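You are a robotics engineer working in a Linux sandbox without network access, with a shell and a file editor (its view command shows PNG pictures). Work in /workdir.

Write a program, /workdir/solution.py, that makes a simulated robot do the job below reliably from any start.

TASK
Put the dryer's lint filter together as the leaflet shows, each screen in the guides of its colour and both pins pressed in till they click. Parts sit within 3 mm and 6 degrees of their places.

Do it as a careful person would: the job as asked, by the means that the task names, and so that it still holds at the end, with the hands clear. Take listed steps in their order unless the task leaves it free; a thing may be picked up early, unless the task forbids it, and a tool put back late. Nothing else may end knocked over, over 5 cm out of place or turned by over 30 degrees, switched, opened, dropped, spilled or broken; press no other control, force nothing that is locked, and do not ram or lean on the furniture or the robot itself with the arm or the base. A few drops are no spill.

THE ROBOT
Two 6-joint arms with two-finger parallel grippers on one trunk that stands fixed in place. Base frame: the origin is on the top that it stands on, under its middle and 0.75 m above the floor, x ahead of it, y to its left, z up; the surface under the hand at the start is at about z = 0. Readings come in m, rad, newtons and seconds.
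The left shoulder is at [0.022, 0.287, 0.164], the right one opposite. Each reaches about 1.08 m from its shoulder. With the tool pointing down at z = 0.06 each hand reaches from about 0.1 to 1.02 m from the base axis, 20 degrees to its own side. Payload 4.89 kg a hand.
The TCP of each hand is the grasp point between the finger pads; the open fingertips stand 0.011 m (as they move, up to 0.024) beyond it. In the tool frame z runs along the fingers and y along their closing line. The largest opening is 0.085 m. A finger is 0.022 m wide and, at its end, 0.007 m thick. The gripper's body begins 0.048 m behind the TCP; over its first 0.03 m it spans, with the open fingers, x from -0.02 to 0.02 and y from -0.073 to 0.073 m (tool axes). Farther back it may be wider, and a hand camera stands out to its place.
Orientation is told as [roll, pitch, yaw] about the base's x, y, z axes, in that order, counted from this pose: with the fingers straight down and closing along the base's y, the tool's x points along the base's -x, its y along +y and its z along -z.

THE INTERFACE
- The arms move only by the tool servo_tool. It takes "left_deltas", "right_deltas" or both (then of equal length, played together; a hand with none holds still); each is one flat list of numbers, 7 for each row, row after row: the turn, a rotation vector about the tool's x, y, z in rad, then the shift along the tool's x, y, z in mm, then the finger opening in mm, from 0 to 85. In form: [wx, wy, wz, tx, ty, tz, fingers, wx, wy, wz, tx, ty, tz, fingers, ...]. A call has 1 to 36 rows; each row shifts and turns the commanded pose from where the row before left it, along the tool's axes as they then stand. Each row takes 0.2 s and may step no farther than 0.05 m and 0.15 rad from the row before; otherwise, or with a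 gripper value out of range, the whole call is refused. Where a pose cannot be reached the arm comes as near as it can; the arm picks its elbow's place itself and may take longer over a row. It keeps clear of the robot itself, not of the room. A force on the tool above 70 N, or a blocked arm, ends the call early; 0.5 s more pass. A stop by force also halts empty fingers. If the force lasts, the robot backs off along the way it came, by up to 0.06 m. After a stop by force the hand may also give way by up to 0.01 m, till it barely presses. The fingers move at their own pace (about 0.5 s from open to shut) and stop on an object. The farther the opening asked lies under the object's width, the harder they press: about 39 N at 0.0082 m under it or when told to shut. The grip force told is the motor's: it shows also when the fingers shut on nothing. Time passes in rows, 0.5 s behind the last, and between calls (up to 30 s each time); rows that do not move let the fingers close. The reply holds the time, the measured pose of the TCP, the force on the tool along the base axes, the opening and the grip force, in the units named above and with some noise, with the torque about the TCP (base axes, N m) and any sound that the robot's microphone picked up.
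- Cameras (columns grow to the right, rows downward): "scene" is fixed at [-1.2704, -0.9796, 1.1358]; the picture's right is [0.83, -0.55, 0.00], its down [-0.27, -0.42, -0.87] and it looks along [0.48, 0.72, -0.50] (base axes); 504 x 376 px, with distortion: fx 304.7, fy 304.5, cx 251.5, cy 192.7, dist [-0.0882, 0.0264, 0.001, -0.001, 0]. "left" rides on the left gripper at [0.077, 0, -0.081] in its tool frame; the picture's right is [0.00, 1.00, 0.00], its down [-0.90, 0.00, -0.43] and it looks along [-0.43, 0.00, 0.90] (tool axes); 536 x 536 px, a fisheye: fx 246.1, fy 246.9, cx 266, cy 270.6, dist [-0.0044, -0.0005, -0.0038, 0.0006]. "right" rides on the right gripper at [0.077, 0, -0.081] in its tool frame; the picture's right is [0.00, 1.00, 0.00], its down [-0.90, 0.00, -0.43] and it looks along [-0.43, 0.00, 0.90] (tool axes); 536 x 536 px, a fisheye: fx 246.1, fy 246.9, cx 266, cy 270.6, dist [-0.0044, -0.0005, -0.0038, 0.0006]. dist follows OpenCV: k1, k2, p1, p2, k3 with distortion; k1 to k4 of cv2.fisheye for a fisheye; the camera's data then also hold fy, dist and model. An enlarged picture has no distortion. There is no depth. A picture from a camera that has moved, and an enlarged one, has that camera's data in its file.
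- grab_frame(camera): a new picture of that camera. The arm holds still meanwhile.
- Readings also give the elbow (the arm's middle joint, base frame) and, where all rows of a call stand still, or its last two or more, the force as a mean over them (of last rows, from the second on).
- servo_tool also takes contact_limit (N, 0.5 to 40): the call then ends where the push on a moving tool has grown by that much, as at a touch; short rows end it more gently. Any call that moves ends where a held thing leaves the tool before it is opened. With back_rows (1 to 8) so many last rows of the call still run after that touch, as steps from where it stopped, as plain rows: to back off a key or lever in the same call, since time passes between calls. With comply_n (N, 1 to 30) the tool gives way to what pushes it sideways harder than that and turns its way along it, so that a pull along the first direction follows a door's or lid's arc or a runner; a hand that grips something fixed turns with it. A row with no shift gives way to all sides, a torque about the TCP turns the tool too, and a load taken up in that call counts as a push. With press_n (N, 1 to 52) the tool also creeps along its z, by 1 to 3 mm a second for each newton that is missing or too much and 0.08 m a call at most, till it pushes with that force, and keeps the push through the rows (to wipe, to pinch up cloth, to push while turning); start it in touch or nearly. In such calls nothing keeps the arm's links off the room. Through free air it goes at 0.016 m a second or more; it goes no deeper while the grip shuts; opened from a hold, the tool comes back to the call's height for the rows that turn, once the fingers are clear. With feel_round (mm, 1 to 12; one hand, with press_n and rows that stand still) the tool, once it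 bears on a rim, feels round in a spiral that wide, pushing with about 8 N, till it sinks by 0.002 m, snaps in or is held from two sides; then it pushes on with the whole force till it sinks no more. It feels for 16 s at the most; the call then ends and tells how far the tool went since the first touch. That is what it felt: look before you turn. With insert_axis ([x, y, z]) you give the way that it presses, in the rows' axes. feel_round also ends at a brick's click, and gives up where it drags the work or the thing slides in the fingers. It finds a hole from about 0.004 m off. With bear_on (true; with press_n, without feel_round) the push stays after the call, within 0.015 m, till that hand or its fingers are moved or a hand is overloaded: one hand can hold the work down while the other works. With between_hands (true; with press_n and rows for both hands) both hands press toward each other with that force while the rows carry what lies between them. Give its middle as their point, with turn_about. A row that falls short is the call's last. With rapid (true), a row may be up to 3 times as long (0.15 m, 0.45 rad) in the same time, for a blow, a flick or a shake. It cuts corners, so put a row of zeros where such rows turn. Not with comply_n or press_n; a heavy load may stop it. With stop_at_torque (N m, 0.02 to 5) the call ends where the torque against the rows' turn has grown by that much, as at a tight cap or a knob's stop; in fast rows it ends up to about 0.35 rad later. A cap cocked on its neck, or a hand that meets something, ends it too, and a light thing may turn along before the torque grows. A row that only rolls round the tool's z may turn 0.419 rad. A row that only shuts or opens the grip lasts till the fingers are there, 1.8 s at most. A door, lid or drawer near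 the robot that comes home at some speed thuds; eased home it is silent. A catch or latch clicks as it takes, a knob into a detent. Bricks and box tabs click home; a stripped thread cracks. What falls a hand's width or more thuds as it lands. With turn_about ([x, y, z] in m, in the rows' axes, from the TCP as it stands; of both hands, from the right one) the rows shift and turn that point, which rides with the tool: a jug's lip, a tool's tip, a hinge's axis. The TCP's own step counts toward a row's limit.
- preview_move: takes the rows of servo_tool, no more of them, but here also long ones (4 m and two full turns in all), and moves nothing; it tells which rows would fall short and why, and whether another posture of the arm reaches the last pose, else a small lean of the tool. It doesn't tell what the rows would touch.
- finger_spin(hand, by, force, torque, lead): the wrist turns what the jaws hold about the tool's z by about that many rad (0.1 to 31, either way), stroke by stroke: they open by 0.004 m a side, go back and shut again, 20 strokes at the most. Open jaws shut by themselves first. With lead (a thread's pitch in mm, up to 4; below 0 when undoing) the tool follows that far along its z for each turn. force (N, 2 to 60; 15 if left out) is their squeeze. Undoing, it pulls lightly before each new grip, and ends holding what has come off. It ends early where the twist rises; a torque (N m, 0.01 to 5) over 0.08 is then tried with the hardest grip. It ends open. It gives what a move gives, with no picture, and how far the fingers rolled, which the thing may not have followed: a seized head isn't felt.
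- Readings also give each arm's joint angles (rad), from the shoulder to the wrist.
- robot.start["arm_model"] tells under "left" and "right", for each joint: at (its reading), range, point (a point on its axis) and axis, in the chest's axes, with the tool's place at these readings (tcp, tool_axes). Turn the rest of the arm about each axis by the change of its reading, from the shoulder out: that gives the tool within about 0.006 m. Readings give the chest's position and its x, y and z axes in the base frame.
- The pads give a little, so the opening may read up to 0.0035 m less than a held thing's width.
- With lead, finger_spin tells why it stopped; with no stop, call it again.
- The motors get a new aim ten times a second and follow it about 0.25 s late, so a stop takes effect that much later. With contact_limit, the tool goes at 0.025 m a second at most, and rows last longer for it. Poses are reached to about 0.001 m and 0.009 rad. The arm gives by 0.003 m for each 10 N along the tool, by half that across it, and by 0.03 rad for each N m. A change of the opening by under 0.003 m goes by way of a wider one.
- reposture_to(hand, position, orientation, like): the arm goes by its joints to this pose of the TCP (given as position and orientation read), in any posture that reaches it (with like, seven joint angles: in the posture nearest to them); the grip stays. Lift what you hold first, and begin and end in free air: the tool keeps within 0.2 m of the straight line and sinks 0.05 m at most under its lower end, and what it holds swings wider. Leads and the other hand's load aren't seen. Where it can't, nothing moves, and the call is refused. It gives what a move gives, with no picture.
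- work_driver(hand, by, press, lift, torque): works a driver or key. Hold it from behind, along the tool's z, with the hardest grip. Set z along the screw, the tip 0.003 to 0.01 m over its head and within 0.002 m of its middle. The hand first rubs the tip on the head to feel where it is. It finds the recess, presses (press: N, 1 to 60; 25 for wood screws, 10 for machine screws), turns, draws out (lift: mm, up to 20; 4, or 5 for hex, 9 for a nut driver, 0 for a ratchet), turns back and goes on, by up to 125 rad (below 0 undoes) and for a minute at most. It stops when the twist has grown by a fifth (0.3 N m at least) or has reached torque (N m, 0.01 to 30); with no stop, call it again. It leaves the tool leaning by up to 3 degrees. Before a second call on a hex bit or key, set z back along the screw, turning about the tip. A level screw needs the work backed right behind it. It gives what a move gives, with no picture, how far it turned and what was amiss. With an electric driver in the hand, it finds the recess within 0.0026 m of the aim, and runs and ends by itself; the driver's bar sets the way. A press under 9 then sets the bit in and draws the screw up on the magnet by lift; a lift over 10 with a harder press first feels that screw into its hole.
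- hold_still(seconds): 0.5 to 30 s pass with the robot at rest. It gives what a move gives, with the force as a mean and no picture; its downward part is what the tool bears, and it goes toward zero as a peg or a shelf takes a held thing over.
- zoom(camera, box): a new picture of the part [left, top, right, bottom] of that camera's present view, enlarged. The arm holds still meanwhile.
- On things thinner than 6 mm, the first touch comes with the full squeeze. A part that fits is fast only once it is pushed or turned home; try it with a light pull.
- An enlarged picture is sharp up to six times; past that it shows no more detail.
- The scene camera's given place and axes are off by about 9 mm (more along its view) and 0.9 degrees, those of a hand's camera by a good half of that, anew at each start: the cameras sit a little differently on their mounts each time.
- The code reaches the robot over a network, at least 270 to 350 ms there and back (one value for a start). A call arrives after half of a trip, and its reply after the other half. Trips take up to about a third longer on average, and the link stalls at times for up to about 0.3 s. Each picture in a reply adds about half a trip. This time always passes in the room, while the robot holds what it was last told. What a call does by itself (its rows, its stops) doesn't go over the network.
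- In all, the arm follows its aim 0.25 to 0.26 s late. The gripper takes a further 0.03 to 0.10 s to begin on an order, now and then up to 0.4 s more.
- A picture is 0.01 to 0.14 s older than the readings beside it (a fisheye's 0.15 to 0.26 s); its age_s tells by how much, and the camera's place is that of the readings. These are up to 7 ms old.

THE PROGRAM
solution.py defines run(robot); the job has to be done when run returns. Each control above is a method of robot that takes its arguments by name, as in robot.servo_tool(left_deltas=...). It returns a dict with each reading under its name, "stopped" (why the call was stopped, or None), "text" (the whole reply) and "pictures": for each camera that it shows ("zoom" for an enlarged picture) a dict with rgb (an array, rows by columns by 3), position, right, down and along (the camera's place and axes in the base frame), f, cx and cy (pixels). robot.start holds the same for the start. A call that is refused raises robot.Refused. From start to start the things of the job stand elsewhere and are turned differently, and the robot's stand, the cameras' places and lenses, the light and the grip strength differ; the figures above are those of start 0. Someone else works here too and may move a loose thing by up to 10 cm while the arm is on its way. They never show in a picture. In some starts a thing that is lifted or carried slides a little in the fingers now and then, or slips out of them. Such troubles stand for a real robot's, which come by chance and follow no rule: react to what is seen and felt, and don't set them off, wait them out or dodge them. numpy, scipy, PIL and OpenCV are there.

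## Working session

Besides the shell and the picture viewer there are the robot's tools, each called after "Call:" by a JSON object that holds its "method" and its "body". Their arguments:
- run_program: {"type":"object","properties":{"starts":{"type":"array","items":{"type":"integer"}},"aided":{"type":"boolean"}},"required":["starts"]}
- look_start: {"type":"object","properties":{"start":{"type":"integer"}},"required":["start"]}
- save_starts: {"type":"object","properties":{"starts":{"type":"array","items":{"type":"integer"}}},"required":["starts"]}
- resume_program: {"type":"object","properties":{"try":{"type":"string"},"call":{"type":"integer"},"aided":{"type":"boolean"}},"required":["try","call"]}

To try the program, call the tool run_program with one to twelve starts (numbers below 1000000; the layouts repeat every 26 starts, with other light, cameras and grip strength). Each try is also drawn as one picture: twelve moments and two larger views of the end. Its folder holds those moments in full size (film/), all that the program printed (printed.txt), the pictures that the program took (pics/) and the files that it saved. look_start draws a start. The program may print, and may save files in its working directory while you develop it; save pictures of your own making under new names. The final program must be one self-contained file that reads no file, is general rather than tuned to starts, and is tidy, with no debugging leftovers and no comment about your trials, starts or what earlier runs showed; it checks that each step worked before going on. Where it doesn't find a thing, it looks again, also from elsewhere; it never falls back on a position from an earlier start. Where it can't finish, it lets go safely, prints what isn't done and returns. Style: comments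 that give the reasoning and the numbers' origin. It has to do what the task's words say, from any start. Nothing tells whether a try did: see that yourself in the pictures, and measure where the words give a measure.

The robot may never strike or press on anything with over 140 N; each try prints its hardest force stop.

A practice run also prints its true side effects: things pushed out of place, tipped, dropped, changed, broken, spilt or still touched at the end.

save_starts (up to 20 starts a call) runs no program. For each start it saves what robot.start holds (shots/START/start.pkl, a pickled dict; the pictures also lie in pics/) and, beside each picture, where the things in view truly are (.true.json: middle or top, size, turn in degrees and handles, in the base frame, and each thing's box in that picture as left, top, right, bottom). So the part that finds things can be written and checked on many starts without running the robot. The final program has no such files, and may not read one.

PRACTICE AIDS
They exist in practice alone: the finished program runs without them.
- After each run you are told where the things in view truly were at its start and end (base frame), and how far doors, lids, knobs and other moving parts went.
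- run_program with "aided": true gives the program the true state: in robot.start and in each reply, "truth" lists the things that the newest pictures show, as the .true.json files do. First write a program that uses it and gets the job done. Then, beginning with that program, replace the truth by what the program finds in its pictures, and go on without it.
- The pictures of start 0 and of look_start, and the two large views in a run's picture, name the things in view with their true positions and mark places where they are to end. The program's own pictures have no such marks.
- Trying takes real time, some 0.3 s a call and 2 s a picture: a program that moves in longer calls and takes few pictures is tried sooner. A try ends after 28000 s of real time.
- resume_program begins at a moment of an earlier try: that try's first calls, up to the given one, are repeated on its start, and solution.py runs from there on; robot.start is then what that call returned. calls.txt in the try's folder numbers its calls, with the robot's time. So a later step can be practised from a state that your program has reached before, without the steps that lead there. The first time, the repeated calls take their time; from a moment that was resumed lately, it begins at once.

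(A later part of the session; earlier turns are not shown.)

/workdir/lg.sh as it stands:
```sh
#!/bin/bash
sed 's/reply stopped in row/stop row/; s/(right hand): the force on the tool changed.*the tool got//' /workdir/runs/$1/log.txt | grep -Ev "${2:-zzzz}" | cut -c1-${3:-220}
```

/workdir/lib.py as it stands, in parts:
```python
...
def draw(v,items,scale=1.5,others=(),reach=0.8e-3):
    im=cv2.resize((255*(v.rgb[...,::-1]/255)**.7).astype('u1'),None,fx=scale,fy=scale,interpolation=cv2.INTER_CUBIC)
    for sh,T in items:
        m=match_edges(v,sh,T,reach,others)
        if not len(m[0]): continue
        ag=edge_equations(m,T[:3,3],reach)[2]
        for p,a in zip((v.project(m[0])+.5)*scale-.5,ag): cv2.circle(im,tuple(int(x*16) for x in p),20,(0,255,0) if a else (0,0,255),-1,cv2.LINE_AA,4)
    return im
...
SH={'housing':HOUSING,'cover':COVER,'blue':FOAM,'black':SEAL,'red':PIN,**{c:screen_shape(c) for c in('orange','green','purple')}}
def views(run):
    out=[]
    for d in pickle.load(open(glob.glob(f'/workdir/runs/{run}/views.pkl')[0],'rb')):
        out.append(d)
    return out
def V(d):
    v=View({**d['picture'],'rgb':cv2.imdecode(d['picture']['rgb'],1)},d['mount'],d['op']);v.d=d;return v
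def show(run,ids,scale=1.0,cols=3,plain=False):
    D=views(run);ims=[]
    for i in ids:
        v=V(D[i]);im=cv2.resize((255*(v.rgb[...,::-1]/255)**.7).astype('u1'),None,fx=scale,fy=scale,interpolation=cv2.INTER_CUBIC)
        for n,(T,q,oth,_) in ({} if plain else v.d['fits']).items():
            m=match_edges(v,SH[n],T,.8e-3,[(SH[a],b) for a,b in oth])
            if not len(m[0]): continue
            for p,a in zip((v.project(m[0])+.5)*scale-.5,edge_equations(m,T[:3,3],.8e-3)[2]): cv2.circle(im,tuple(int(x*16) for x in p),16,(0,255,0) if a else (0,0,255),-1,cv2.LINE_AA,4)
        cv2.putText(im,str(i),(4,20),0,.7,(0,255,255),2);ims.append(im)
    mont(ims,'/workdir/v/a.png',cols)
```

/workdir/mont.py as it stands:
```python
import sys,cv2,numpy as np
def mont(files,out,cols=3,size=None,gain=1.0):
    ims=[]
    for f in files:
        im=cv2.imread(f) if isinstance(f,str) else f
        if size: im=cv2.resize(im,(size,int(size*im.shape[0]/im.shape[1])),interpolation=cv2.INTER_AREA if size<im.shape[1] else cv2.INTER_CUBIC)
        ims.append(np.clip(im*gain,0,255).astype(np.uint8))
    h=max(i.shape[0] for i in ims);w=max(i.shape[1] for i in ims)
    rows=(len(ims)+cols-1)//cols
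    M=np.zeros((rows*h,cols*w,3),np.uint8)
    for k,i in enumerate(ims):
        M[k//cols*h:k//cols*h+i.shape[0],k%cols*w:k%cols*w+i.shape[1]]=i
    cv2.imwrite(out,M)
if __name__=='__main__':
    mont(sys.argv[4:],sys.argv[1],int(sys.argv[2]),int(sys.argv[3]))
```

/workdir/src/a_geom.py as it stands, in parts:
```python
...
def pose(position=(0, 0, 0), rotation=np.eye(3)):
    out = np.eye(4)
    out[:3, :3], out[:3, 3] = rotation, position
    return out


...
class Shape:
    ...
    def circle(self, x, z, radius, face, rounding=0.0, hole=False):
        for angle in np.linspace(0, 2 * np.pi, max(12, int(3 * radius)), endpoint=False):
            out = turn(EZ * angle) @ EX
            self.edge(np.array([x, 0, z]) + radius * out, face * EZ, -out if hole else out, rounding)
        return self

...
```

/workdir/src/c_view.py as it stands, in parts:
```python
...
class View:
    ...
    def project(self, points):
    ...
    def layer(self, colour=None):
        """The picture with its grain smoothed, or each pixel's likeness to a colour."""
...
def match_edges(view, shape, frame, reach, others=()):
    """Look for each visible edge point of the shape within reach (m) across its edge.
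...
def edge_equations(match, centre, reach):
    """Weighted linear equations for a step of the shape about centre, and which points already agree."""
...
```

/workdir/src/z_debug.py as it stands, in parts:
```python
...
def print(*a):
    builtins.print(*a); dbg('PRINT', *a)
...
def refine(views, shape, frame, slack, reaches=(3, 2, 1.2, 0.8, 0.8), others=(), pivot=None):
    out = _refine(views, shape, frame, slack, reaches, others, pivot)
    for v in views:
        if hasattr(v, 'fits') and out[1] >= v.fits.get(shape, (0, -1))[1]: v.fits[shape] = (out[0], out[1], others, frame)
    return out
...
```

Call:
{"method": "run_program", "body": {"starts": [0,1,2,4], "aided": true}}

```text
start 0: the program ran to its end; ended at 680 s after 422 calls; force stops 0; side effects: none; picture: runs/011_start0/film.png
truly, at the start (base frame, m): filter housing middle [0.186, 0.017, 0.026], turned -55.0 degrees; orange mesh screen middle [0.365, 0.198, 0.039], turned -90.0 degrees; green mesh screen middle [0.365, 0.308, 0.039], turned -90.0 degrees; purple mesh screen middle [0.365, 0.253, 0.039], turned -90.0 degrees; filter foam block middle [0.383, 0.085, 0.03], turned -99.0 degrees; filter foam block middle [0.142, 0.272, 0.03], turned 26.0 degrees; seal frame middle [0.261, -0.254, 0.023], turned -90.0 degrees; filter cover middle [0.391, -0.254, 0.032], turned -90.0 degrees; locking pin middle [0.38, 0.035, 0.02], turned -115.0 degrees; locking pin middle [0.358, 0.152, 0.02], turned 55.0 degrees; lint filter leaflet middle [0.56, 0.018, 0.133], turned -90.0 degrees; lint filter parts board middle [0.31, 0.253, 0.017], turned -90.0 degrees; cream trolley middle [0.488, 0.525, 0.382], turned -90.0 degrees; trolley castor middle [0.307, 0.433, 0.028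], turned to 0.0 degrees (shut 0.0, open 360.0); lint filter fittings board middle [0.325, -0.254, 0.01], turned -90.0 degrees; trolley wheel middle [0.302, 0.433, 0.015], turned to 0.0 degrees (shut 0.0, open 360.0)
truly, at the end (base frame, m): filter housing middle [0.186, 0.017, 0.026], turned -56.0 degrees; orange mesh screen middle [0.152, 0.065, 0.038], turned -56.0 degrees; green mesh screen middle [0.186, 0.016, 0.038], turned -56.0 degrees; purple mesh screen middle [0.22, -0.033, 0.038], turned -56.0 degrees; filter foam block middle [0.169, 0.041, 0.037], turned -56.0 degrees; filter foam block middle [0.203, -0.007, 0.037], turned -56.0 degrees; seal frame middle [0.185, 0.017, 0.043], turned -56.0 degrees; filter cover middle [0.186, 0.017, 0.07], turned -56.0 degrees; locking pin middle [0.246, -0.071, 0.048], turned 154.0 degrees; locking pin middle [0.126, 0.104, 0.048], turned -18.0 degrees; lint filter fittings board middle [0.325, -0.254, 0.01], turned -90.0 degrees; lint filter leaflet middle [0.56, 0.018, 0.133], turned -90.0 degrees; top white drawer unit drawer middle [0.169, -0.17, -0.111], slid to 0.0 (shut 0.0, open 0.475); lint filter parts board middle [0.31, 0.253, 0.017], turned -90.0 degrees
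truly, parts that move: trolley castor turns from 0 (shut) to 360 (open) degrees: 0 at the start, 0 to 0 on the way, 0 at the end; trolley wheel turns from 0 (shut) to 360 (open) degrees: 0 at the start, 0 to 0 on the way, 0 at the end; top white drawer unit drawer slides from 0 (shut) to 475 (open) mm: 0 at the start, 0 to 0 on the way, 0 at the end; second white drawer unit drawer slides from 0 (shut) to 475 (open) mm: 0 at the start, 0 to 0 on the way, 0 at the end; trolley castor turns from 0 (shut) to 360 (open) degrees: 0 at the start, 0 to 0 on the way, 0 at the end; trolley wheel turns from 0 (shut) to 360 (open) degrees: 0 at the start, 0 to 0 on the way, 0 at the end; trolley castor turns from 0 (shut) to 360 (open) degrees: 0 at the start, 0 to 0 on the way, 0 at the end; trolley wheel turns from 0 (shut) to 360 (open) degrees: 0 at the start, 0 to 0 on the way, 0 at the end
the cover slipped out of the fingers; looking again
the filter is together

start 1: the program ran to its end; ended at 646 s after 409 calls; force stops 0; side effects: none; picture: runs/011_start1/film.png
truly, at the start (base frame, m): filter housing middle [0.319, 0.026, 0.026], turned -112.0 degrees; orange mesh screen middle [0.387, 0.202, 0.039], turned -90.0 degrees; green mesh screen middle [0.388, 0.312, 0.039], turned -90.0 degrees; purple mesh screen middle [0.387, 0.257, 0.039], turned -90.0 degrees; filter foam block middle [0.077, 0.161, 0.03], turned 37.0 degrees; filter foam block middle [0.182, 0.058, 0.03], turned -162.0 degrees; seal frame middle [0.25, -0.245, 0.023], turned -91.0 degrees; filter cover middle [0.38, -0.246, 0.032], turned -91.0 degrees; locking pin middle [0.181, 0.312, 0.02], turned -141.0 degrees; locking pin middle [0.277, 0.189, 0.028],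 turned 37.0 degrees; lint filter leaflet middle [0.56, 0.018, 0.133], turned -90.0 degrees; cream trolley middle [0.488, 0.525, 0.382], turned -90.0 degrees; lint filter parts board middle [0.332, 0.258, 0.017], turned -90.0 degrees; trolley castor middle [0.307, 0.433, 0.028], turned to 0.0 degrees (shut 0.0, open 360.0); trolley wheel middle [0.302, 0.433, 0.015], turned to 0.0 degrees (shut 0.0, open 360.0); lint filter fittings board middle [0.314, -0.245, 0.01], turned -91.0 degrees
truly, at the end (base frame, m): filter housing middle [0.318, 0.026, 0.026], turned -111.0 degrees; orange mesh screen middle [0.341, 0.082, 0.038], turned 69.0 degrees; green mesh screen middle [0.318, 0.026, 0.038], turned 68.0 degrees; purple mesh screen middle [0.297, -0.03, 0.038], turned -111.0 degrees; filter foam block middle [0.33, 0.055, 0.037], turned -111.0 degrees; filter foam block middle [0.307, -0.002, 0.037], turned 69.0 degrees; seal frame middle [0.318, 0.026, 0.043], turned 69.0 degrees; filter cover middle [0.318, 0.026, 0.07], turned -111.0 degrees; locking pin middle [0.28, -0.073, 0.048], turned -88.0 degrees; locking pin middle [0.357, 0.125, 0.048], turned -64.0 degrees; lint filter fittings board middle [0.314, -0.245, 0.01], turned -91.0 degrees; lint filter leaflet middle [0.56, 0.018, 0.133], turned -90.0 degrees
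truly, parts that move: trolley castor turns from 0 (shut) to 360 (open) degrees: 0 at the start, 0 to 0 on the way, 0 at the end; trolley wheel turns from 0 (shut) to 360 (open) degrees: 0 at the start, 0 to 0 on the way, 0 at the end; top white drawer unit drawer slides from 0 (shut) to 475 (open) mm: 0 at the start, 0 to 0 on the way, 0 at the end; right white cupboard door turns from 0 (shut) to 108 (open) degrees: 0 at the start, 0 to 0 on the way, 0 at the end; second white drawer unit drawer slides from 0 (shut) to 475 (open) mm: 0 at the start, 0 to 0 on the way, 0 at the end; trolley wheel turns from 0 (shut) to 360 (open) degrees: 0 at the start, 0 to 0 on the way, 0 at the end; trolley wheel turns from 0 (shut) to 360 (open) degrees: 0 at the start, 0 to 0 on the way, 0 at the end; third white drawer unit drawer slides from 0 (shut) to 475 (open) mm: 0 at the start, 0 to 0 on the way, 0 at the end
the pin isn't in the housing; looking again
no way to take the pin; looking again
no way to take the pin; looking again
no way to take the pin; looking again
not fitted: pin

start 2: the program ran to its end; ended at 717 s after 452 calls; force stops 0; side effects: none; picture: runs/011_start2/film.png
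truly, at the start (base frame, m): filter housing middle [0.227, -0.019, 0.026], turned 167.0 degrees; orange mesh screen middle [0.365, 0.198, 0.039], turned -90.0 degrees; green mesh screen middle [0.365, 0.308, 0.039], turned -90.0 degrees; purple mesh screen middle [0.365, 0.253, 0.039], turned -90.0 degrees; filter foam block middle [0.226, 0.121, 0.03], turned 40.0 degrees; filter foam block middle [0.089, 0.278, 0.03], turned -84.0 degrees; seal frame middle [0.247, -0.259, 0.023], turned -95.0 degrees; filter cover middle [0.376, -0.269, 0.032], turned -95.0 degrees; locking pin middle [0.351, 0.126, 0.02], turned 26.0 degrees; locking pin middle [0.16, 0.215, 0.02], turned -16.0 degrees; lint filter leaflet middle [0.561, 0.007, 0.133], turned -90.0 degrees; lint filter parts board middle [0.31, 0.253, 0.017], turned -90.0 degrees; cream trolley middle [0.488, 0.525, 0.382], turned -90.0 degrees; lint filter fittings board middle [0.31, -0.264, 0.01], turned -95.0 degrees; trolley castor middle [0.307, 0.433, 0.028], turned to 0.0 degrees (shut 0.0, open 360.0); trolley wheel middle [0.302, 0.433, 0.015], turned to 0.0 degrees (shut 0.0, open 360.0)
truly, at the end (base frame, m): filter housing middle [0.226, -0.019, 0.026], turned 167.0 degrees; orange mesh screen middle [0.284, -0.033, 0.038], turned -13.0 degrees; green mesh screen middle [0.226, -0.018, 0.038], turned -13.0 degrees; purple mesh screen middle [0.167, -0.005, 0.038], turned -13.0 degrees; filter foam block middle [0.196, -0.012, 0.037], turned -13.0 degrees; filter foam block middle [0.254, -0.026, 0.037], turned 167.0 degrees; seal frame middle [0.225, -0.019, 0.043], turned -13.0 degrees; filter cover middle [0.226, -0.019, 0.07], turned 167.0 degrees; locking pin middle [0.353, 0.125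, 0.02], turned 25.0 degrees; locking pin middle [0.329, -0.043, 0.048], turned 31.0 degrees; lint filter parts board middle [0.31, 0.252, 0.017], turned -90.0 degrees; lint filter leaflet middle [0.561, 0.007, 0.133], turned -90.0 degrees; trolley castor middle [0.307, 0.433, 0.028], turned to 0.0 degrees (shut 0.0, open 360.0); trolley wheel middle [0.302, 0.433, 0.015], turned to 0.0 degrees (shut 0.0, open 360.0); toy panda middle [0.69, 0.285, 0.05], turned -90.0 degrees; green toy stand middle [0.684, 0.285, 0.009], turned -87.0 degrees
truly, parts that move: trolley castor turns from 0 (shut) to 360 (open) degrees: 0 at the start, 0 to 0 on the way, 0 at the end; trolley wheel turns from 0 (shut) to 360 (open) degrees: 0 at the start, 0 to 0 on the way, 0 at the end; top white drawer unit drawer slides from 0 (shut) to 475 (open) mm: 0 at the start, 0 to 0 on the way, 0 at the end; second white drawer unit drawer slides from 0 (shut) to 475 (open) mm: 0 at the start, 0 to 0 on the way, 0 at the end; trolley castor turns from 0 (shut) to 360 (open) degrees: 0 at the start, 0 to 0 on the way, 0 at the end; trolley wheel turns from 0 (shut) to 360 (open) degrees: 0 at the start, 0 to 0 on the way, 0 at the end; trolley castor turns from 0 (shut) to 360 (open) degrees: 0 at the start, 0 to 0 on the way, 0 at the end; trolley wheel turns from 0 (shut) to 360 (open) degrees: 0 at the start, 0 to 0 on the way, 0 at the end
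the pin can't be brought to its place; looking again
no way to take the pin; looking again
no way to take the pin; looking again
no way to take the pin; looking again
not fitted: pin

start 4: the program ran to its end; ended at 276 s after 162 calls; force stops 0; side effects: none; picture: runs/011_start4/film.png
truly, at the start (base frame, m): filter housing middle [0.272, -0.004, 0.026], turned -7.0 degrees; orange mesh screen middle [0.365, 0.198, 0.039], turned -90.0 degrees; green mesh screen middle [0.365, 0.308, 0.039], turned -90.0 degrees; purple mesh screen middle [0.365, 0.253, 0.039], turned -90.0 degrees; filter foam block middle [0.319, 0.148, 0.03], turned 82.0 degrees; filter foam block middle [0.05, 0.15, 0.03], turned 156.0 degrees; seal frame middle [0.249, -0.253, 0.023], turned -89.0 degrees; filter cover middle [0.379, -0.251, 0.032], turned -89.0 degrees; locking pin middle [0.21, 0.153, 0.02], turned -156.0 degrees; locking pin middle [0.398, 0.121, 0.02], turned -172.0 degrees; lint filter leaflet middle [0.56, 0.018, 0.133], turned -90.0 degrees; cream trolley middle [0.488, 0.525, 0.382], turned -90.0 degrees; lint filter parts board middle [0.31, 0.253, 0.017], turned -90.0 degrees; trolley castor middle [0.307, 0.433, 0.028], turned to 0.0 degrees (shut 0.0, open 360.0); trolley wheel middle [0.302, 0.433, 0.015], turned to 0.0 degrees (shut 0.0, open 360.0); lint filter fittings board middle [0.313, -0.252, 0.01], turned -89.0 degrees
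truly, at the end (base frame, m): filter housing middle [0.271, -0.004, 0.026], turned -7.0 degrees; orange mesh screen middle [0.212, 0.003, 0.038], turned -8.0 degrees; green mesh screen middle [0.365, 0.308, 0.039], turned -90.0 degrees; purple mesh screen middle [0.365, 0.253, 0.039], turned -90.0 degrees; filter foam block middle [0.24, 0.0, 0.037], turned 173.0 degrees; filter foam block middle [0.3, -0.008, 0.037], turned -8.0 degrees; seal frame middle [0.249, -0.253, 0.023], turned -89.0 degrees; filter cover middle [0.379, -0.251, 0.032], turned -89.0 degrees; locking pin middle [0.21, 0.153, 0.02], turned -156.0 degrees; locking pin middle [0.398, 0.121, 0.02], turned -172.0 degrees; lint filter fittings board middle [0.313, -0.252, 0.01], turned -89.0 degrees; lint filter leaflet middle [0.56, 0.018, 0.133], turned -90.0 degrees
truly, parts that move: trolley castor turns from 0 (shut) to 360 (open) degrees: 0 at the start, 0 to 0 on the way, 0 at the end; trolley wheel turns from 0 (shut) to 360 (open) degrees: 0 at the start, 0 to 0 on the way, 0 at the end; top white drawer unit drawer slides from 0 (shut) to 475 (open) mm: 0 at the start, 0 to 0 on the way, 0 at the end; second white drawer unit drawer slides from 0 (shut) to 475 (open) mm: 0 at the start, 0 to 0 on the way, 0 at the end; right white cupboard door turns from 0 (shut) to 108 (open) degrees: 0 at the start, 0 to 0 on the way, 0 at the end
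the orange screen isn't in the housing; looking again
no way to take the orange screen; looking again
no way to take the orange screen; looking again
no way to take the orange screen; looking again
no way to take the orange screen; looking again
no way to take the orange screen; looking again
no way to take the orange screen; looking again
no way to take the orange screen; looking again
no way to take the orange screen; looking again
no way to take the orange screen; looking again
not fitted: orange screen, green screen, purple screen, seal frame, cover, pin, pin
```

```bash
cd /workdir && ./lg.sh 011_start0 'truth|plan' 200 | awk '/inspect seal/{f=1} f' ; echo; ./lg.sh 011_start1 'truth|plan|survey' 200 | tail -19
```

```text
327.3 v51 c216 inspect seal frame <261.1 -254.4 22.5|0.4 -0.1 90.0> 0.892 0.907
340.1 v51 c222 gripped 0.0076 [0.81 -0.95 0.10 2.00 -4.00 2.41]
346.5 v52 c228 hold [0.10 -0.74 -0.27 3.89 5.22 -2.07] 0.897 0.0076 (T [-0.05 0.03 -0.14] 4)
346.5 v53 c229 follow [0.09 -0.03 0.00 0.00 -0.00 0.40] (0.956 0.956)
350.0 v54 c231 hold [0.19 -0.73 -0.18 2.71 4.79 -1.83] 0.821 0.0076 (T [-0.66 -0.43 -0.32] 4)
350.0 v55 c232 follow [0.36 0.23 0.00 -0.00 -0.00 0.09] (0.944 0.935)
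356.1 v55 c235 correct [0.74 0.26 -0.01 -4.46 -2.82 7.31] 0.014
359.8 v55 c237 lowered 14.8 [0.00 0.20 -0.70] [0.06 0.01 0.01]
368.1 v56 c244 follow [-0.24 -0.02 0.00 0.00 -0.00 -1.07] (0.953 0.953)
368.1 v57 c245 seated seal frame [0.16 -0.84 -0.26 4.54 -11 -1.25] 0.938 (0.938 0.759 0.261 0.362 0.346 0.601 0.707 0.223 0.699)
376.8 v59 c252 inspect cover <391.3 -254.3 7.6|-0.1 0.0 90.0> 0.932 0.954
388.2 v59 c258 gripped 0.0143 [-0.03 0.03 -0.72 1.80 4.83 -0.60]
390.7 v59 c259   stop row 4 (right hand): the held thing left the tool; the commanded pose is now the measured one <391.0 -247.6 95.0|179.8 -14.8 -90.0> [0.40 -0.30 -0.10] [0.05 0.00 -0.01]
395.9 v59 c263 PRINT the cover slipped out of the fingers; looking again
411.1 v62 c277 survey cover ((<390.4 -253.9 5.1|-0.8 -0.2 89.1> 0.855) (<378.5 -218.0 58.4|-1.8 3.4 89.3> 0.568) (<393.6 -214.0 2.9|-3.5 -5.7 91.0> 0.543) (<192.5 -0.5 51.5|4.4 1.5 124.0> 0.505) (<188
411.1 v62 c277 survey pin ((<356.5 151.7 21.0|-0.6 -2.8 75.7> 0.986) (<378.8 34.9 20.4|1.1 1.8 -139.6> 0.981))
427.5 v64 c284 inspect cover <391.6 -252.7 7.8|0.0 -0.5 89.2> 0.941 0.956
439.4 v64 c290 gripped 0.0142 [-0.34 -0.49 -0.30 -3.18 1.97 1.28]
445.2 v65 c296 hold [0.22 -0.40 -0.12 -0.42 3.58 -2.58] 0.922 0.0142 (T [-0.27 0.18 23] 0)
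445.2 v66 c297 follow [0.09 0.13 0.00 0.00 0.00 2.31] (0.97 0.967)
450.8 v67 c301 hold [0.24 -0.58 0.24 2.46 1.88 -2.57] 0.958 0.0142 (T [0.04 1.38 -17] 0)
455.9 v67 c304 correct [-0.42 -0.16 0.31 4.03 -2.08 -2.90] 0
457.5 v67 c305   stop row 4  <183.6 22.0 109.3|179.8 15.2 124.9> [0.60 0.00 0.40] [0.02 0.05 -0.01]
457.5 v67 c305 lowered 5.49 [0.60 0.00 0.40] [0.02 0.05 -0.01]
460.8 v68 c310 hold [0.25 -0.43 -0.01 -0.02 4.02 -3.08] 0.948 0.0142 (T [-0.52 0.47 24] 0)
460.8 v69 c311 follow [-0.50 0.19 0.00 0.00 0.00 -2.57] (1 1)
466.4 v70 c315 hold [0.22 -0.66 0.25 3.59 2.49 -2.97] 0.943 0.0142 (T [-0.72 1.06 -19] 0)
471.7 v70 c318 correct [0.37 -0.10 -0.19 -2.92 3.37 -1.20] 0
475.1 v70 c320 lowered -0.308 [-0.40 0.70 -0.30] [-0.01 0.01 -0.02]
492.3 v71 c328 seated cover [0.02 -0.01 0.44 -5.58 6.39 4.63] 0.951 (0.951 0.674 0.941 0.943 0.96 0.957)
511.1 v73 c335 inspect pin <358.1 152.4 20.5|1.2 -0.5 62.7> 0.877 0.87
536.6 v73 c341 gripped 0.021 [-0.67 -0.45 -0.23 1.77 5.08 -6.17]
545.0 v74 c350 hold [0.49 0.36 0.12 -0.14 -1.08 0.05] 0.706 0.021 (T [-0.14 0.09 -0.35] 0)
545.0 v75 c351 follow [0.56 -0.31 -0.00 -0.00 0.00 0.10] (0.941 0.932)
549.3 v76 c353 hold [0.58 0.37 0.12 -0.56 0.23 0.06] 0.647 0.021 (T [-0.56 -0.13 -0.95] 0)
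549.3 v77 c354 follow [-0.12 0.18 0.00 -0.00 0.00 1.40] (0.927 0.915)
555.2 v77 c357 correct [-0.24 -0.58 0.02 1.30 3.04 3.50] 0
559.8 v77 c359   stop row 8  <124.8 104.4 83.7|-179.9 0.2 -70.3> [-0.20 -0.50 -2.70] [0.01 0.00 -0.03]
559.8 v77 c359 lowered 6.38 [-0.20 -0.50 -2.70] [0.01 0.00 -0.03]
562.2 v77 c360   reply heard: snap <125.3 104.6 77.8|-179.9 0.3 -70.4> [-0.40 -8.00 26] [-0.24 0.03 -0.06]
562.2 v77 c360 pushed <125.8 103.4 48.5|0.0 0.0 110.0> [-0.40 -8.00 26]
579.2 v77 c368 pressed <126.2 103.9 91.5|179.8 0.3 -145.2> [-1.30 -7.40 35]
584.6 v78 c373 follow [0.12 0.26 0.00 -0.00 0.00 -5.72] (0.855 0.874)
584.6 v79 c374 seated pin [0.14 -0.60 0.21 1.26 -3.57 0.83] 0.867 (0.867 0.816 0.316 0.316 0.132)
602.6 v81 c381 inspect pin <380.1 34.8 20.9|0.8 1.2 -144.8> 0.879 0.848
627.3 v81 c387 gripped 0.0208 [0.16 -0.04 0.21 1.63 1.15 -0.60]
636.2 v82 c397 hold [0.57 0.00 0.12 -0.50 0.37 0.01] 0.606 0.0208 (T [-0.02 0.03 -0.42] 0)
636.2 v83 c398 follow [-0.81 0.03 -0.00 -0.00 0.00 -3.13] (0.969 0.974)
640.3 v84 c400 hold [0.53 0.00 0.14 -0.55 0.31 0.01] 0.576 0.0208 (T [-0.58 -0.17 -0.36] 0)
640.3 v85 c401 follow [0.34 0.01 0.00 -0.00 0.00 1.13] (0.981 0.975)
646.2 v85 c404 correct [0.30 0.45 -0.07 0.52 2.23 -2.53] 0
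651.2 v85 c406   reply heard: snap <245.9 -70.7 79.1|179.7 -0.1 123.9> [0.60 1.80 2.10] [0.09 -0.04 0.00]
651.2 v85 c406 lowered 1.35 [0.60 1.80 2.10] [0.09 -0.04 0.00]
653.6 v85 c407 pushed <245.7 -69.9 48.6|-0.1 -0.0 123.9> [-3.20 -2.40 25]
671.6 v85 c415 pressed <246.7 -70.1 91.6|-179.7 0.0 -145.5> [-4.70 -8.40 36]
677.2 v86 c420 follow [0.33 -0.47 0.00 0.00 0.00 6.14] (0.989 0.953)
677.2 v87 c421 seated pin [0.31 0.58 -1.17 -0.69 -6.11 -0.14] 0.872 (0.872 0.872 0.333 0.282 0.0732)
680.1 v87 c422 PRINT the filter is together
680.1 v87 c422 real 1.07e+03 cpu 105

578.0 v77 c359   stop row 4  <280.7 -71.6 93.4|-179.8 -0.3 -111.6> [0.20 -0.60 -0.50] [0.02 0.01 0.02]
578.0 v77 c359 lowered 15.9 [0.20 -0.60 -0.50] [0.02 0.01 0.02]
582.5 v78 c368 hold [0.87 -0.32 0.32 -4.64 2.49 -0.17] 0.865 0.0207 (T [0.55 0.40 -0.77] 2)
582.5 v79 c369 follow [0.40 0.33 -0.00 0.00 0.00 5.58] (0.9 0.9)
586.9 v80 c371 hold [0.92 -0.37 0.34 -4.75 2.43 -0.17] 0.811 0.0207 (T [1.06 -0.08 -0.28] 2)
586.9 v81 c372 follow [0.09 0.90 -0.00 0.00 0.00 2.39] (0.806 0.826)
592.7 v81 c375 correct [-0.33 -0.03 0.28 -4.90 0.01 -0.92] 0
597.5 v81 c377   reply heard: snap <280.1 -72.6 78.8|-179.8 0.0 -111.1> [0.10 0.40 2.70] [-0.01 -0.02 -0.03]
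597.5 v81 c377 lowered 0.59 [0.10 0.40 2.70] [-0.01 -0.02 -0.03]
600.0 v81 c378 pushed <279.5 -73.3 48.2|-0.2 -0.1 69.0> [-4.50 -3.50 26]
618.5 v81 c386 pressed <279.8 -73.7 91.6|179.9 0.0 159.3> [-5.90 -5.30 35]
623.9 v82 c391 follow [-0.73 2.75 -0.00 -0.00 -0.00 5.16] (0.225 0.659)
623.9 v83 c392 seated pin [-0.75 -1.52 2.02 3.49 -2.78 -0.00] 0.04 (0.04 0.0196 0 0.0192 0)
623.9 v83 c392 PRINT the pin isn't in the housing; looking again
637.7 v86 c405 PRINT no way to take the pin; looking again
642.0 v86 c406 PRINT no way to take the pin; looking again
643.1 v86 c407 PRINT no way to take the pin; looking again
645.8 v86 c409 PRINT not fitted: pin
645.8 v86 c409 real 1.06e+03 cpu 103
```

```bash
cd /workdir && ./lg.sh 011_start2 'truth' 260 | tail -60 | uniq -f3 | head -22; echo; ./lg.sh 011_start4 'truth|plan|survey|PRINT' 200 | tail -8
```

```text
379.6 v57 c284 plan 0.832 0.014 <373.6 -263.6 64.1|-180.0 -15.0 -94.5> 12
387.9 v59 c290 inspect cover <375.9 -269.8 7.9|-0.3 0.4 85.5> 0.933 0.906
387.9 v59 c291 plan 0.786 0.014 <376.4 -263.4 65.8|-180.0 -15.0 -94.5> 12
399.4 v59 c296 gripped 0.0137 [-0.34 -0.98 -0.07 -5.18 0.42 -4.89]
406.8 v60 c302 hold [0.22 0.20 0.19 1.59 4.64 2.54] 0.962 0.0137 (T [0.88 -0.06 24] 0)
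406.8 v61 c303 follow [-0.84 1.35 -0.00 -0.00 0.00 -4.56] (0.647 0.903)
413.0 v62 c307 hold [0.20 -0.06 0.54 4.58 3.39 3.88] 0.943 0.0137 (T [-0.90 -2.38 -18] 0)
418.3 v62 c310 correct [-0.71 -0.35 -0.46 -1.37 -8.31 2.90] 0
420.2 v62 c311   stop row 5  <230.6 -17.8 109.6|180.0 -15.2 166.4> [0.80 0.40 -0.80] [-0.01 -0.04 0.06]
420.2 v62 c311 lowered 5.36 [0.80 0.40 -0.80] [-0.01 -0.04 0.06]
423.9 v63 c316 hold [0.27 -0.12 0.42 5.21 3.76 4.14] 0.962 0.0137 (T [0.31 0.40 24] 0)
423.9 v64 c317 follow [0.28 -0.28 -0.00 -0.00 0.00 0.40] (0.95 0.946)
430.0 v65 c321 hold [0.30 -0.17 0.52 5.73 5.14 4.88] 0.955 0.0137 (T [0.90 -1.39 -19] 0)
435.4 v65 c324 correct [-0.13 -0.69 0.11 5.17 0.66 2.19] 0
437.3 v65 c325   stop row 5  <231.5 -18.4 109.5|180.0 -15.2 166.6> [0.60 0.20 0.00] [-0.02 0.02 0.03]
437.3 v65 c325 lowered 5.29 [0.60 0.20 0.00] [-0.02 0.02 0.03]
441.1 v66 c330 hold [0.28 -0.13 0.44 5.42 3.49 4.58] 0.962 0.0137 (T [0.75 -0.34 23] 1)
441.1 v67 c331 follow [-0.15 0.03 0.00 0.00 0.00 -0.21] (0.947 0.947)
446.9 v68 c335 hold [0.30 -0.18 0.46 5.65 5.11 5.04] 0.962 0.0137 (T [-1.50 1.12 -19] 0)
452.6 v68 c338 correct [0.89 0.33 -0.75 -3.53 -2.38 -0.77] 0
454.3 v68 c339   stop row 5  <230.8 -18.0 109.7|179.5 -15.2 166.8> [-0.60 0.80 0.20] [0.00 -0.06 0.00]
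454.3 v68 c339 lowered 5.55 [-0.60 0.80 0.20] [0.00 -0.06 0.00]

204.5 v30 c125 hold [0.02 -0.89 0.02 -2.44 -0.24 -3.80] 0.797 0.0039 (T [0.99 0.24 -5.63] 1)
204.5 v31 c126 follow [0.09 -0.06 0.00 -0.00 -0.00 -0.34] (0.831 0.842)
210.5 v31 c129 correct [0.05 0.34 0.15 -4.37 3.03 0.07] 0
216.6 v31 c131   stop row 17  <210.5 2.6 82.2|-179.9 0.3 82.3> [0.40 0.60 1.10] [0.03 -0.01 0.03]
216.6 v31 c131 lowered 5.35 [0.40 0.60 1.10] [0.03 -0.01 0.03]
224.8 v32 c138 follow [-0.87 0.23 0.00 -0.00 0.00 -4.58] (0.868 0.873)
224.8 v33 c139 seated orange screen [0.49 -0.23 1.70 -1.82 -17 6.34] 0.436 (0.436 0.456 0.375 0.358 0.196 0.366 0.177 0.206)
275.5 v36 c162 real 449 cpu 59
```

```bash
cd /workdir && ./lg.sh 011_start2 'truth|correct' 200 | tail -32 | head -28; ./lg.sh 011_start4 'truth|survey|PRINT' 200 | tail -14 | head -7; cat > show.py <<'E'
import sys
from lib import *
a=sys.argv[1:];plain='-p' in a;a=[x for x in a if x!='-p']
# usage: run:1,2,3 run2:4 ... [scale] [cols]
specs=[x for x in a if ':' in x];rest=[x for x in a if ':' not in x]
scale=float(rest[0]) if rest else 1.0;ims=[]
for sp in specs:
    run,ids=sp.split(':');D=views(run)
    for i in map(int,ids.split(',')):
        v=V(D[i]);im=cv2.resize((255*(v.rgb[...,::-1]/255)**.7).astype('u1'),None,fx=scale,fy=scale,interpolation=cv2.INTER_CUBIC)
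        for n,(T,q,oth,_) in ({} if plain else v.d['fits']).items():
            m=match_edges(v,SH[n],T,.8e-3,[(SH[a],b) for a,b in oth])
            if not len(m[0]): continue
            for p,a in zip((v.project(m[0])+.5)*scale-.5,edge_equations(m,T[:3,3],.8e-3)[2]): cv2.circle(im,tuple(int(x*16) for x in p),16,(0,255,0) if a else (0,255,255),-1,cv2.LINE_AA,4)
        cv2.putText(im,run[4:]+':'+str(i),(4,20),0,.6,(0,255,255),2);ims.append(im)
mont(ims,'/workdir/v/a.png',int(rest[1]) if len(rest)>1 else min(3,len(ims)))
E
python3 show.py 011_start1:81,82,83 011_start4:30,33 011_start2:62
```

```text
483.5 v72 c361 seated cover [-0.11 0.05 0.20 -17 2.96 1.41] 0.96 (0.96 0.577 0.966 0.96 0.802 0.973)
483.5 v72 c362 plan 0.942 0.021 <157.5 215.5 50.1|180.0 -0.0 114.5> 388
501.5 v74 c368 inspect pin <159.7 215.9 20.0|0.1 0.5 28.8> 0.863 0.889
501.5 v74 c369 plan 0.854 0.021 <159.7 215.9 49.5|-180.0 -0.0 118.8> 385
526.4 v74 c374 gripped 0.0204 [0.93 0.61 -0.15 -1.75 -0.96 -1.14]
534.7 v75 c384 hold [0.00 0.94 -0.05 1.24 -0.73 -0.04] 0.694 0.0204 (T [0.54 -0.41 -0.27] 1)
534.7 v76 c385 follow [-0.73 -0.22 -0.00 -0.00 0.00 -4.31] (0.897 0.804)
538.9 v77 c387 hold [-0.01 0.86 -0.05 1.72 -0.30 -0.00] 0.611 0.0204 (T [0.52 0.25 -0.32] 1)
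538.9 v78 c388 follow [0.40 -0.13 -0.00 -0.00 0.00 -0.80] (0.932 0.772)
549.5 v78 c393   stop row 9  <328.2 -42.6 83.0|179.7 0.1 166.3> [0.30 -1.30 -2.70] [0.02 -0.05 -0.03]
549.5 v78 c393 lowered 5.79 [0.30 -1.30 -2.70] [0.02 -0.05 -0.03]
551.9 v78 c394   reply heard: snap <328.4 -42.6 77.0|179.6 0.2 166.3> [-2.70 -2.80 24] [-0.09 0.11 0.00]
551.9 v78 c394 pushed <328.5 -42.7 47.8|-0.3 0.1 166.4> [-2.70 -2.80 24]
569.4 v78 c402 pressed <329.0 -42.9 91.5|179.6 0.0 76.7> [-6.10 -5.30 36]
574.7 v79 c407 follow [0.21 0.10 0.00 0.00 0.00 7.09] (0.976 0.976)
574.7 v80 c408 seated pin [-1.47 0.24 0.00 -3.31 2.11 -0.60] 0.848 (0.848 0.846 0.282 0.256 0.154)
574.7 v80 c409 plan 1.02 0.021 <348.4 125.8 48.5|180.0 -0.0 96.5> 371
593.6 v82 c415 inspect pin <350.7 127.0 20.3|-0.2 0.3 13.3> 0.882 0.891
593.6 v82 c416 plan 0.984 0.021 <350.7 127.0 49.7|-180.0 0.0 103.3> 362
618.2 v82 c421 gripped 0.0207 [0.53 0.08 -1.42 -2.96 -4.82 6.13]
631.9 v83 c432 hold [-0.37 0.86 -0.22 -2.70 -2.88 -0.02] 0.816 0.0207 (T [-0.38 0.59 -0.81] 0)
631.9 v84 c433 follow [0.21 -0.10 -0.00 -0.00 0.00 0.72] (0.872 0.82)
636.1 v85 c435 hold [-0.14 0.67 -0.31 0.06 -0.05 -0.01] 0.622 0.0207 (T [-0.86 0.06 -0.99] 0)
636.1 v86 c436 follow [-0.33 0.50 0.00 -0.00 0.00 8.93] (0.835 0.719)
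642.6 v86 c439   stop row 3  <125.8 5.1 99.1|179.8 0.2 -27.3> [-0.80 0.00 1.40] [0.01 0.00 0.03]
642.6 v86 c439 lowered 24.9 [-0.80 0.00 1.40] [0.01 0.00 0.03]
642.6 v86 c439 PRINT the pin can't be brought to its place; looking again
668.8 v86 c448 PRINT no way to take the pin; looking again
161.6 v25 c102 plan 1.17 0.004 <364.7 195.8 78.0|180.0 -0.0 -1.2> 40
176.7 v27 c109 inspect orange screen <365.0 198.2 39.7|-0.2 -0.0 89.5> 0.698 0.765
176.7 v27 c110 plan 0.977 0.004 <365.0 198.2 78.3|-180.0 -0.0 -0.5> 40
188.2 v27 c115 gripped 0.0039 [-0.54 1.32 0.20 -6.95 5.06 1.00]
201.2 v28 c122 hold [-0.02 -0.78 0.02 -0.61 -0.20 -6.04] 0.81 0.0039 (T [0.32 0.76 -4.89] 1)
201.2 v29 c123 follow [0.20 -0.26 -0.00 0.00 0.00 -0.32] (0.874 0.87)
204.5 v30 c125 hold [0.02 -0.89 0.02 -2.44 -0.24 -3.80] 0.797 0.0039 (T [0.99 0.24 -5.63] 1)
```

View /workdir/v/a.png

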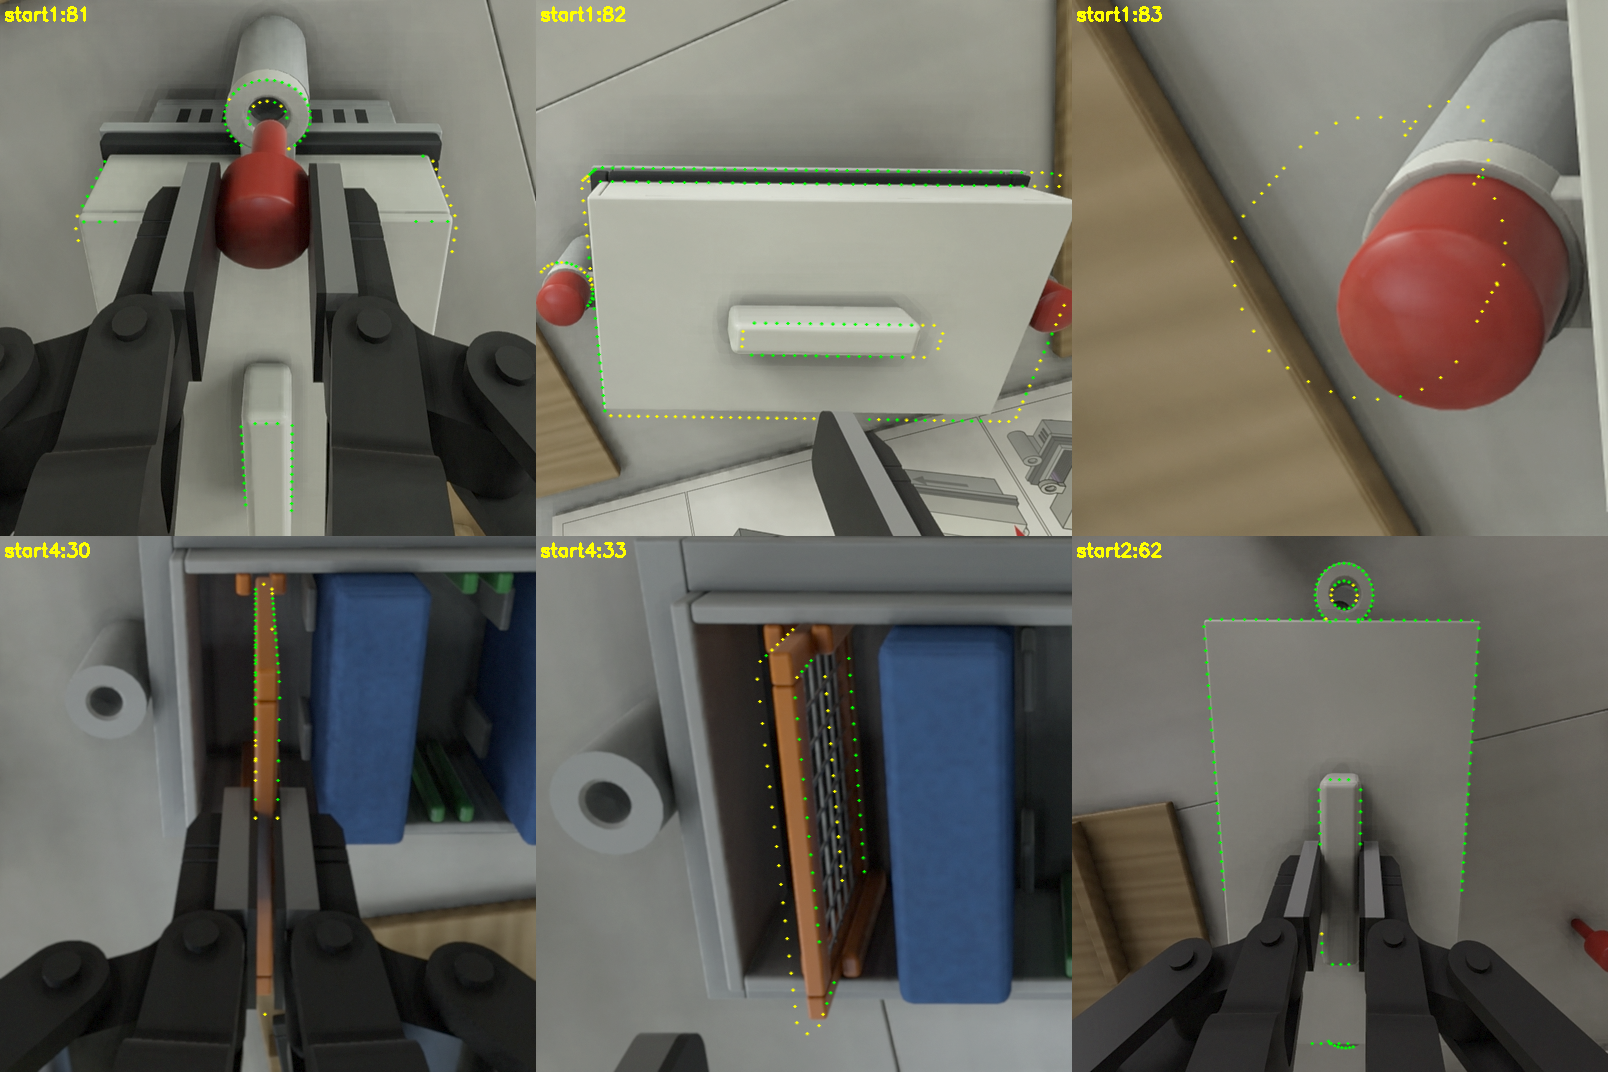

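```bash
cd /workdir && cat > t17.py <<'E'
from lib import *
D=views('011_start1');print([round(float(np.linalg.det(D[i]['fits']['cover'][0][:3,:3])),4) for i in range(70,84) if 'cover' in D[i]['fits']])
D=views('011_start4');ims=[]
for i in (26,28,33):
    v=V(D[i]);ims+= [v.rgb[...,::-1].astype('u1')]
for i in (26,28,33):
    v=V(D[i]);ims+= [cv2.cvtColor((v.layer('orange')*255).astype('u1'),cv2.COLOR_GRAY2BGR)]
    rgb=v.layer();some = rgb[::6, ::6].reshape(-1, 3)
    pale = some[(some.min(1) > 0.68 * some.max(1)) & (some.min(1) > 35) & (some.max(1) < 240)]
    w=np.median(pale / pale.mean(1, keepdims=True), axis=0);h=cv2.cvtColor(rgb/w,cv2.COLOR_RGB2HSV);m=(abs(h[...,0]-22)<12)&(h[...,1]>.6)
    print(w,np.percentile(h[m],[10,50,90],axis=0))
v=V(D[33]);H=D[32]['fits']['housing'][0];T,q,oth,_=D[33]['fits']['orange'];oth=[(SH[a],b) for a,b in oth]
f,q=refine([v],SH['orange'],H@pose([-.06,0,.038]),(0.002, 0.002, 0.005, 0.03, 0.03, 0.03),others=oth)
ims[2]=draw(v,[(SH['orange'],H@pose([-.06,0,.038]))],1,oth);print(q,H[:3,3])
mont(ims,'v/a.png',3)
E
python3 t17.py; ./lg.sh 011_start4 'truth|plan|survey|PRINT|correct|gripped' 150 | head -24
```

```text
[1.0001, 1.0005, 1.0023, 1.0097, 1.0417, 1.1889]
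[1.0064 1.0227 0.9725] [[ 22.1642   0.6355  25.4545]
 [ 24.6608   0.7884  99.124 ]
 [ 30.8624   0.8638 113.0162]]
[0.9957 1.0236 0.9796] [[ 19.1435   0.6369  36.1459]
 [ 21.4792   0.7455  85.3844]
 [ 22.9322   0.8256 109.7656]]
[0.9878 1.0218 0.9897] [[ 14.8858   0.6421  15.1382]
 [ 20.024    0.7497  61.3796]
 [ 22.9542   0.8664 127.2269]]
0.4358974358974359 [ 0.2694 -0.0046  0.    ]
 13.5 v2 c9 find_housing <272.6 -5.2 -1.2|-0.0 0.2 172.1> 0.882
 24.3 v6 c17 mount <-1.4 -1.0 -9.6|0.1 0.3 -0.3>
 24.3 v6 c17 follow [-0.78 0.33 0.00 0.00 -0.00 7.29] (0.886 0.888)
 63.9 v11 c36 inspect foam block <318.7 147.4 29.7|0.3 -0.0 81.6> 0.999 1
 83.6 v12 c48 hold [0.12 0.26 -0.10 6.80 1.31 -0.29] 1 0.024 (T [0.15 -0.86 0.51] 0)
 83.6 v13 c49 follow [0.24 0.02 0.00 0.00 -0.00 2.10] (0.859 0.875)
 86.9 v14 c51 hold [0.20 0.27 -0.17 5.79 2.01 0.09] 1 0.024 (T [0.33 0.06 0.02] 1)
 86.9 v15 c52 follow [-0.04 0.04 0.00 -0.00 -0.00 0.27] (0.852 0.83)
 98.7 v15 c57 lowered 0.737 [-0.90 -0.90 0.40] [-0.01 0.04 -0.01]
107.2 v16 c64 follow [0.05 -0.08 0.00 0.00 -0.00 -1.18] (0.886 0.888)
107.2 v17 c65 seated foam block [0.19 -0.98 0.13 8.24 -1.34 -3.24] 1 (1 1 0.463 0.446 0.413 0.413 0.393 0.311)
115.1 v19 c72 inspect foam block <50.4 150.0 29.6|179.6 0.0 -23.9> 0.992 1
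137.5 v20 c84 hold [0.20 -1.12 -0.15 1.71 1.20 0.77] 1 0.0241 (T [0.19 1.27 0.66] 0)
137.5 v21 c85 follow [-0.82 0.23 0.00 -0.00 0.00 1.81] (0.899 0.899)
141.0 v22 c87 hold [0.22 -1.13 -0.31 1.91 1.13 1.12] 1 0.0241 (T [0.33 0.83 0.01] 0)
141.0 v23 c88 follow [-0.15 0.12 0.00 0.00 0.00 -0.37] (0.869 0.863)
153.2 v23 c93 lowered -0.304 [-0.30 -0.50 0.70] [0.04 -0.01 0.03]
161.6 v24 c100 follow [-1.09 0.05 -0.00 0.00 0.00 -2.57] (0.86 0.865)
161.6 v25 c101 seated foam block [0.49 0.47 0.83 -4.76 0.15 -0.61] 1 (1 1 0.481 0.404 0.373 0.339 0.217 0.169)
176.7 v27 c109 inspect orange screen <365.0 198.2 39.7|-0.2 -0.0 89.5> 0.698 0.765
201.2 v28 c122 hold [-0.02 -0.78 0.02 -0.61 -0.20 -6.04] 0.81 0.0039 (T [0.32 0.76 -4.89] 1)
201.2 v29 c123 follow [0.20 -0.26 -0.00 0.00 0.00 -0.32] (0.874 0.87)
204.5 v30 c125 hold [0.02 -0.89 0.02 -2.44 -0.24 -3.80] 0.797 0.0039 (T [0.99 0.24 -5.63] 1)
204.5 v31 c126 follow [0.09 -0.06 0.00 -0.00 -0.00 -0.34] (0.831 0.842)
```

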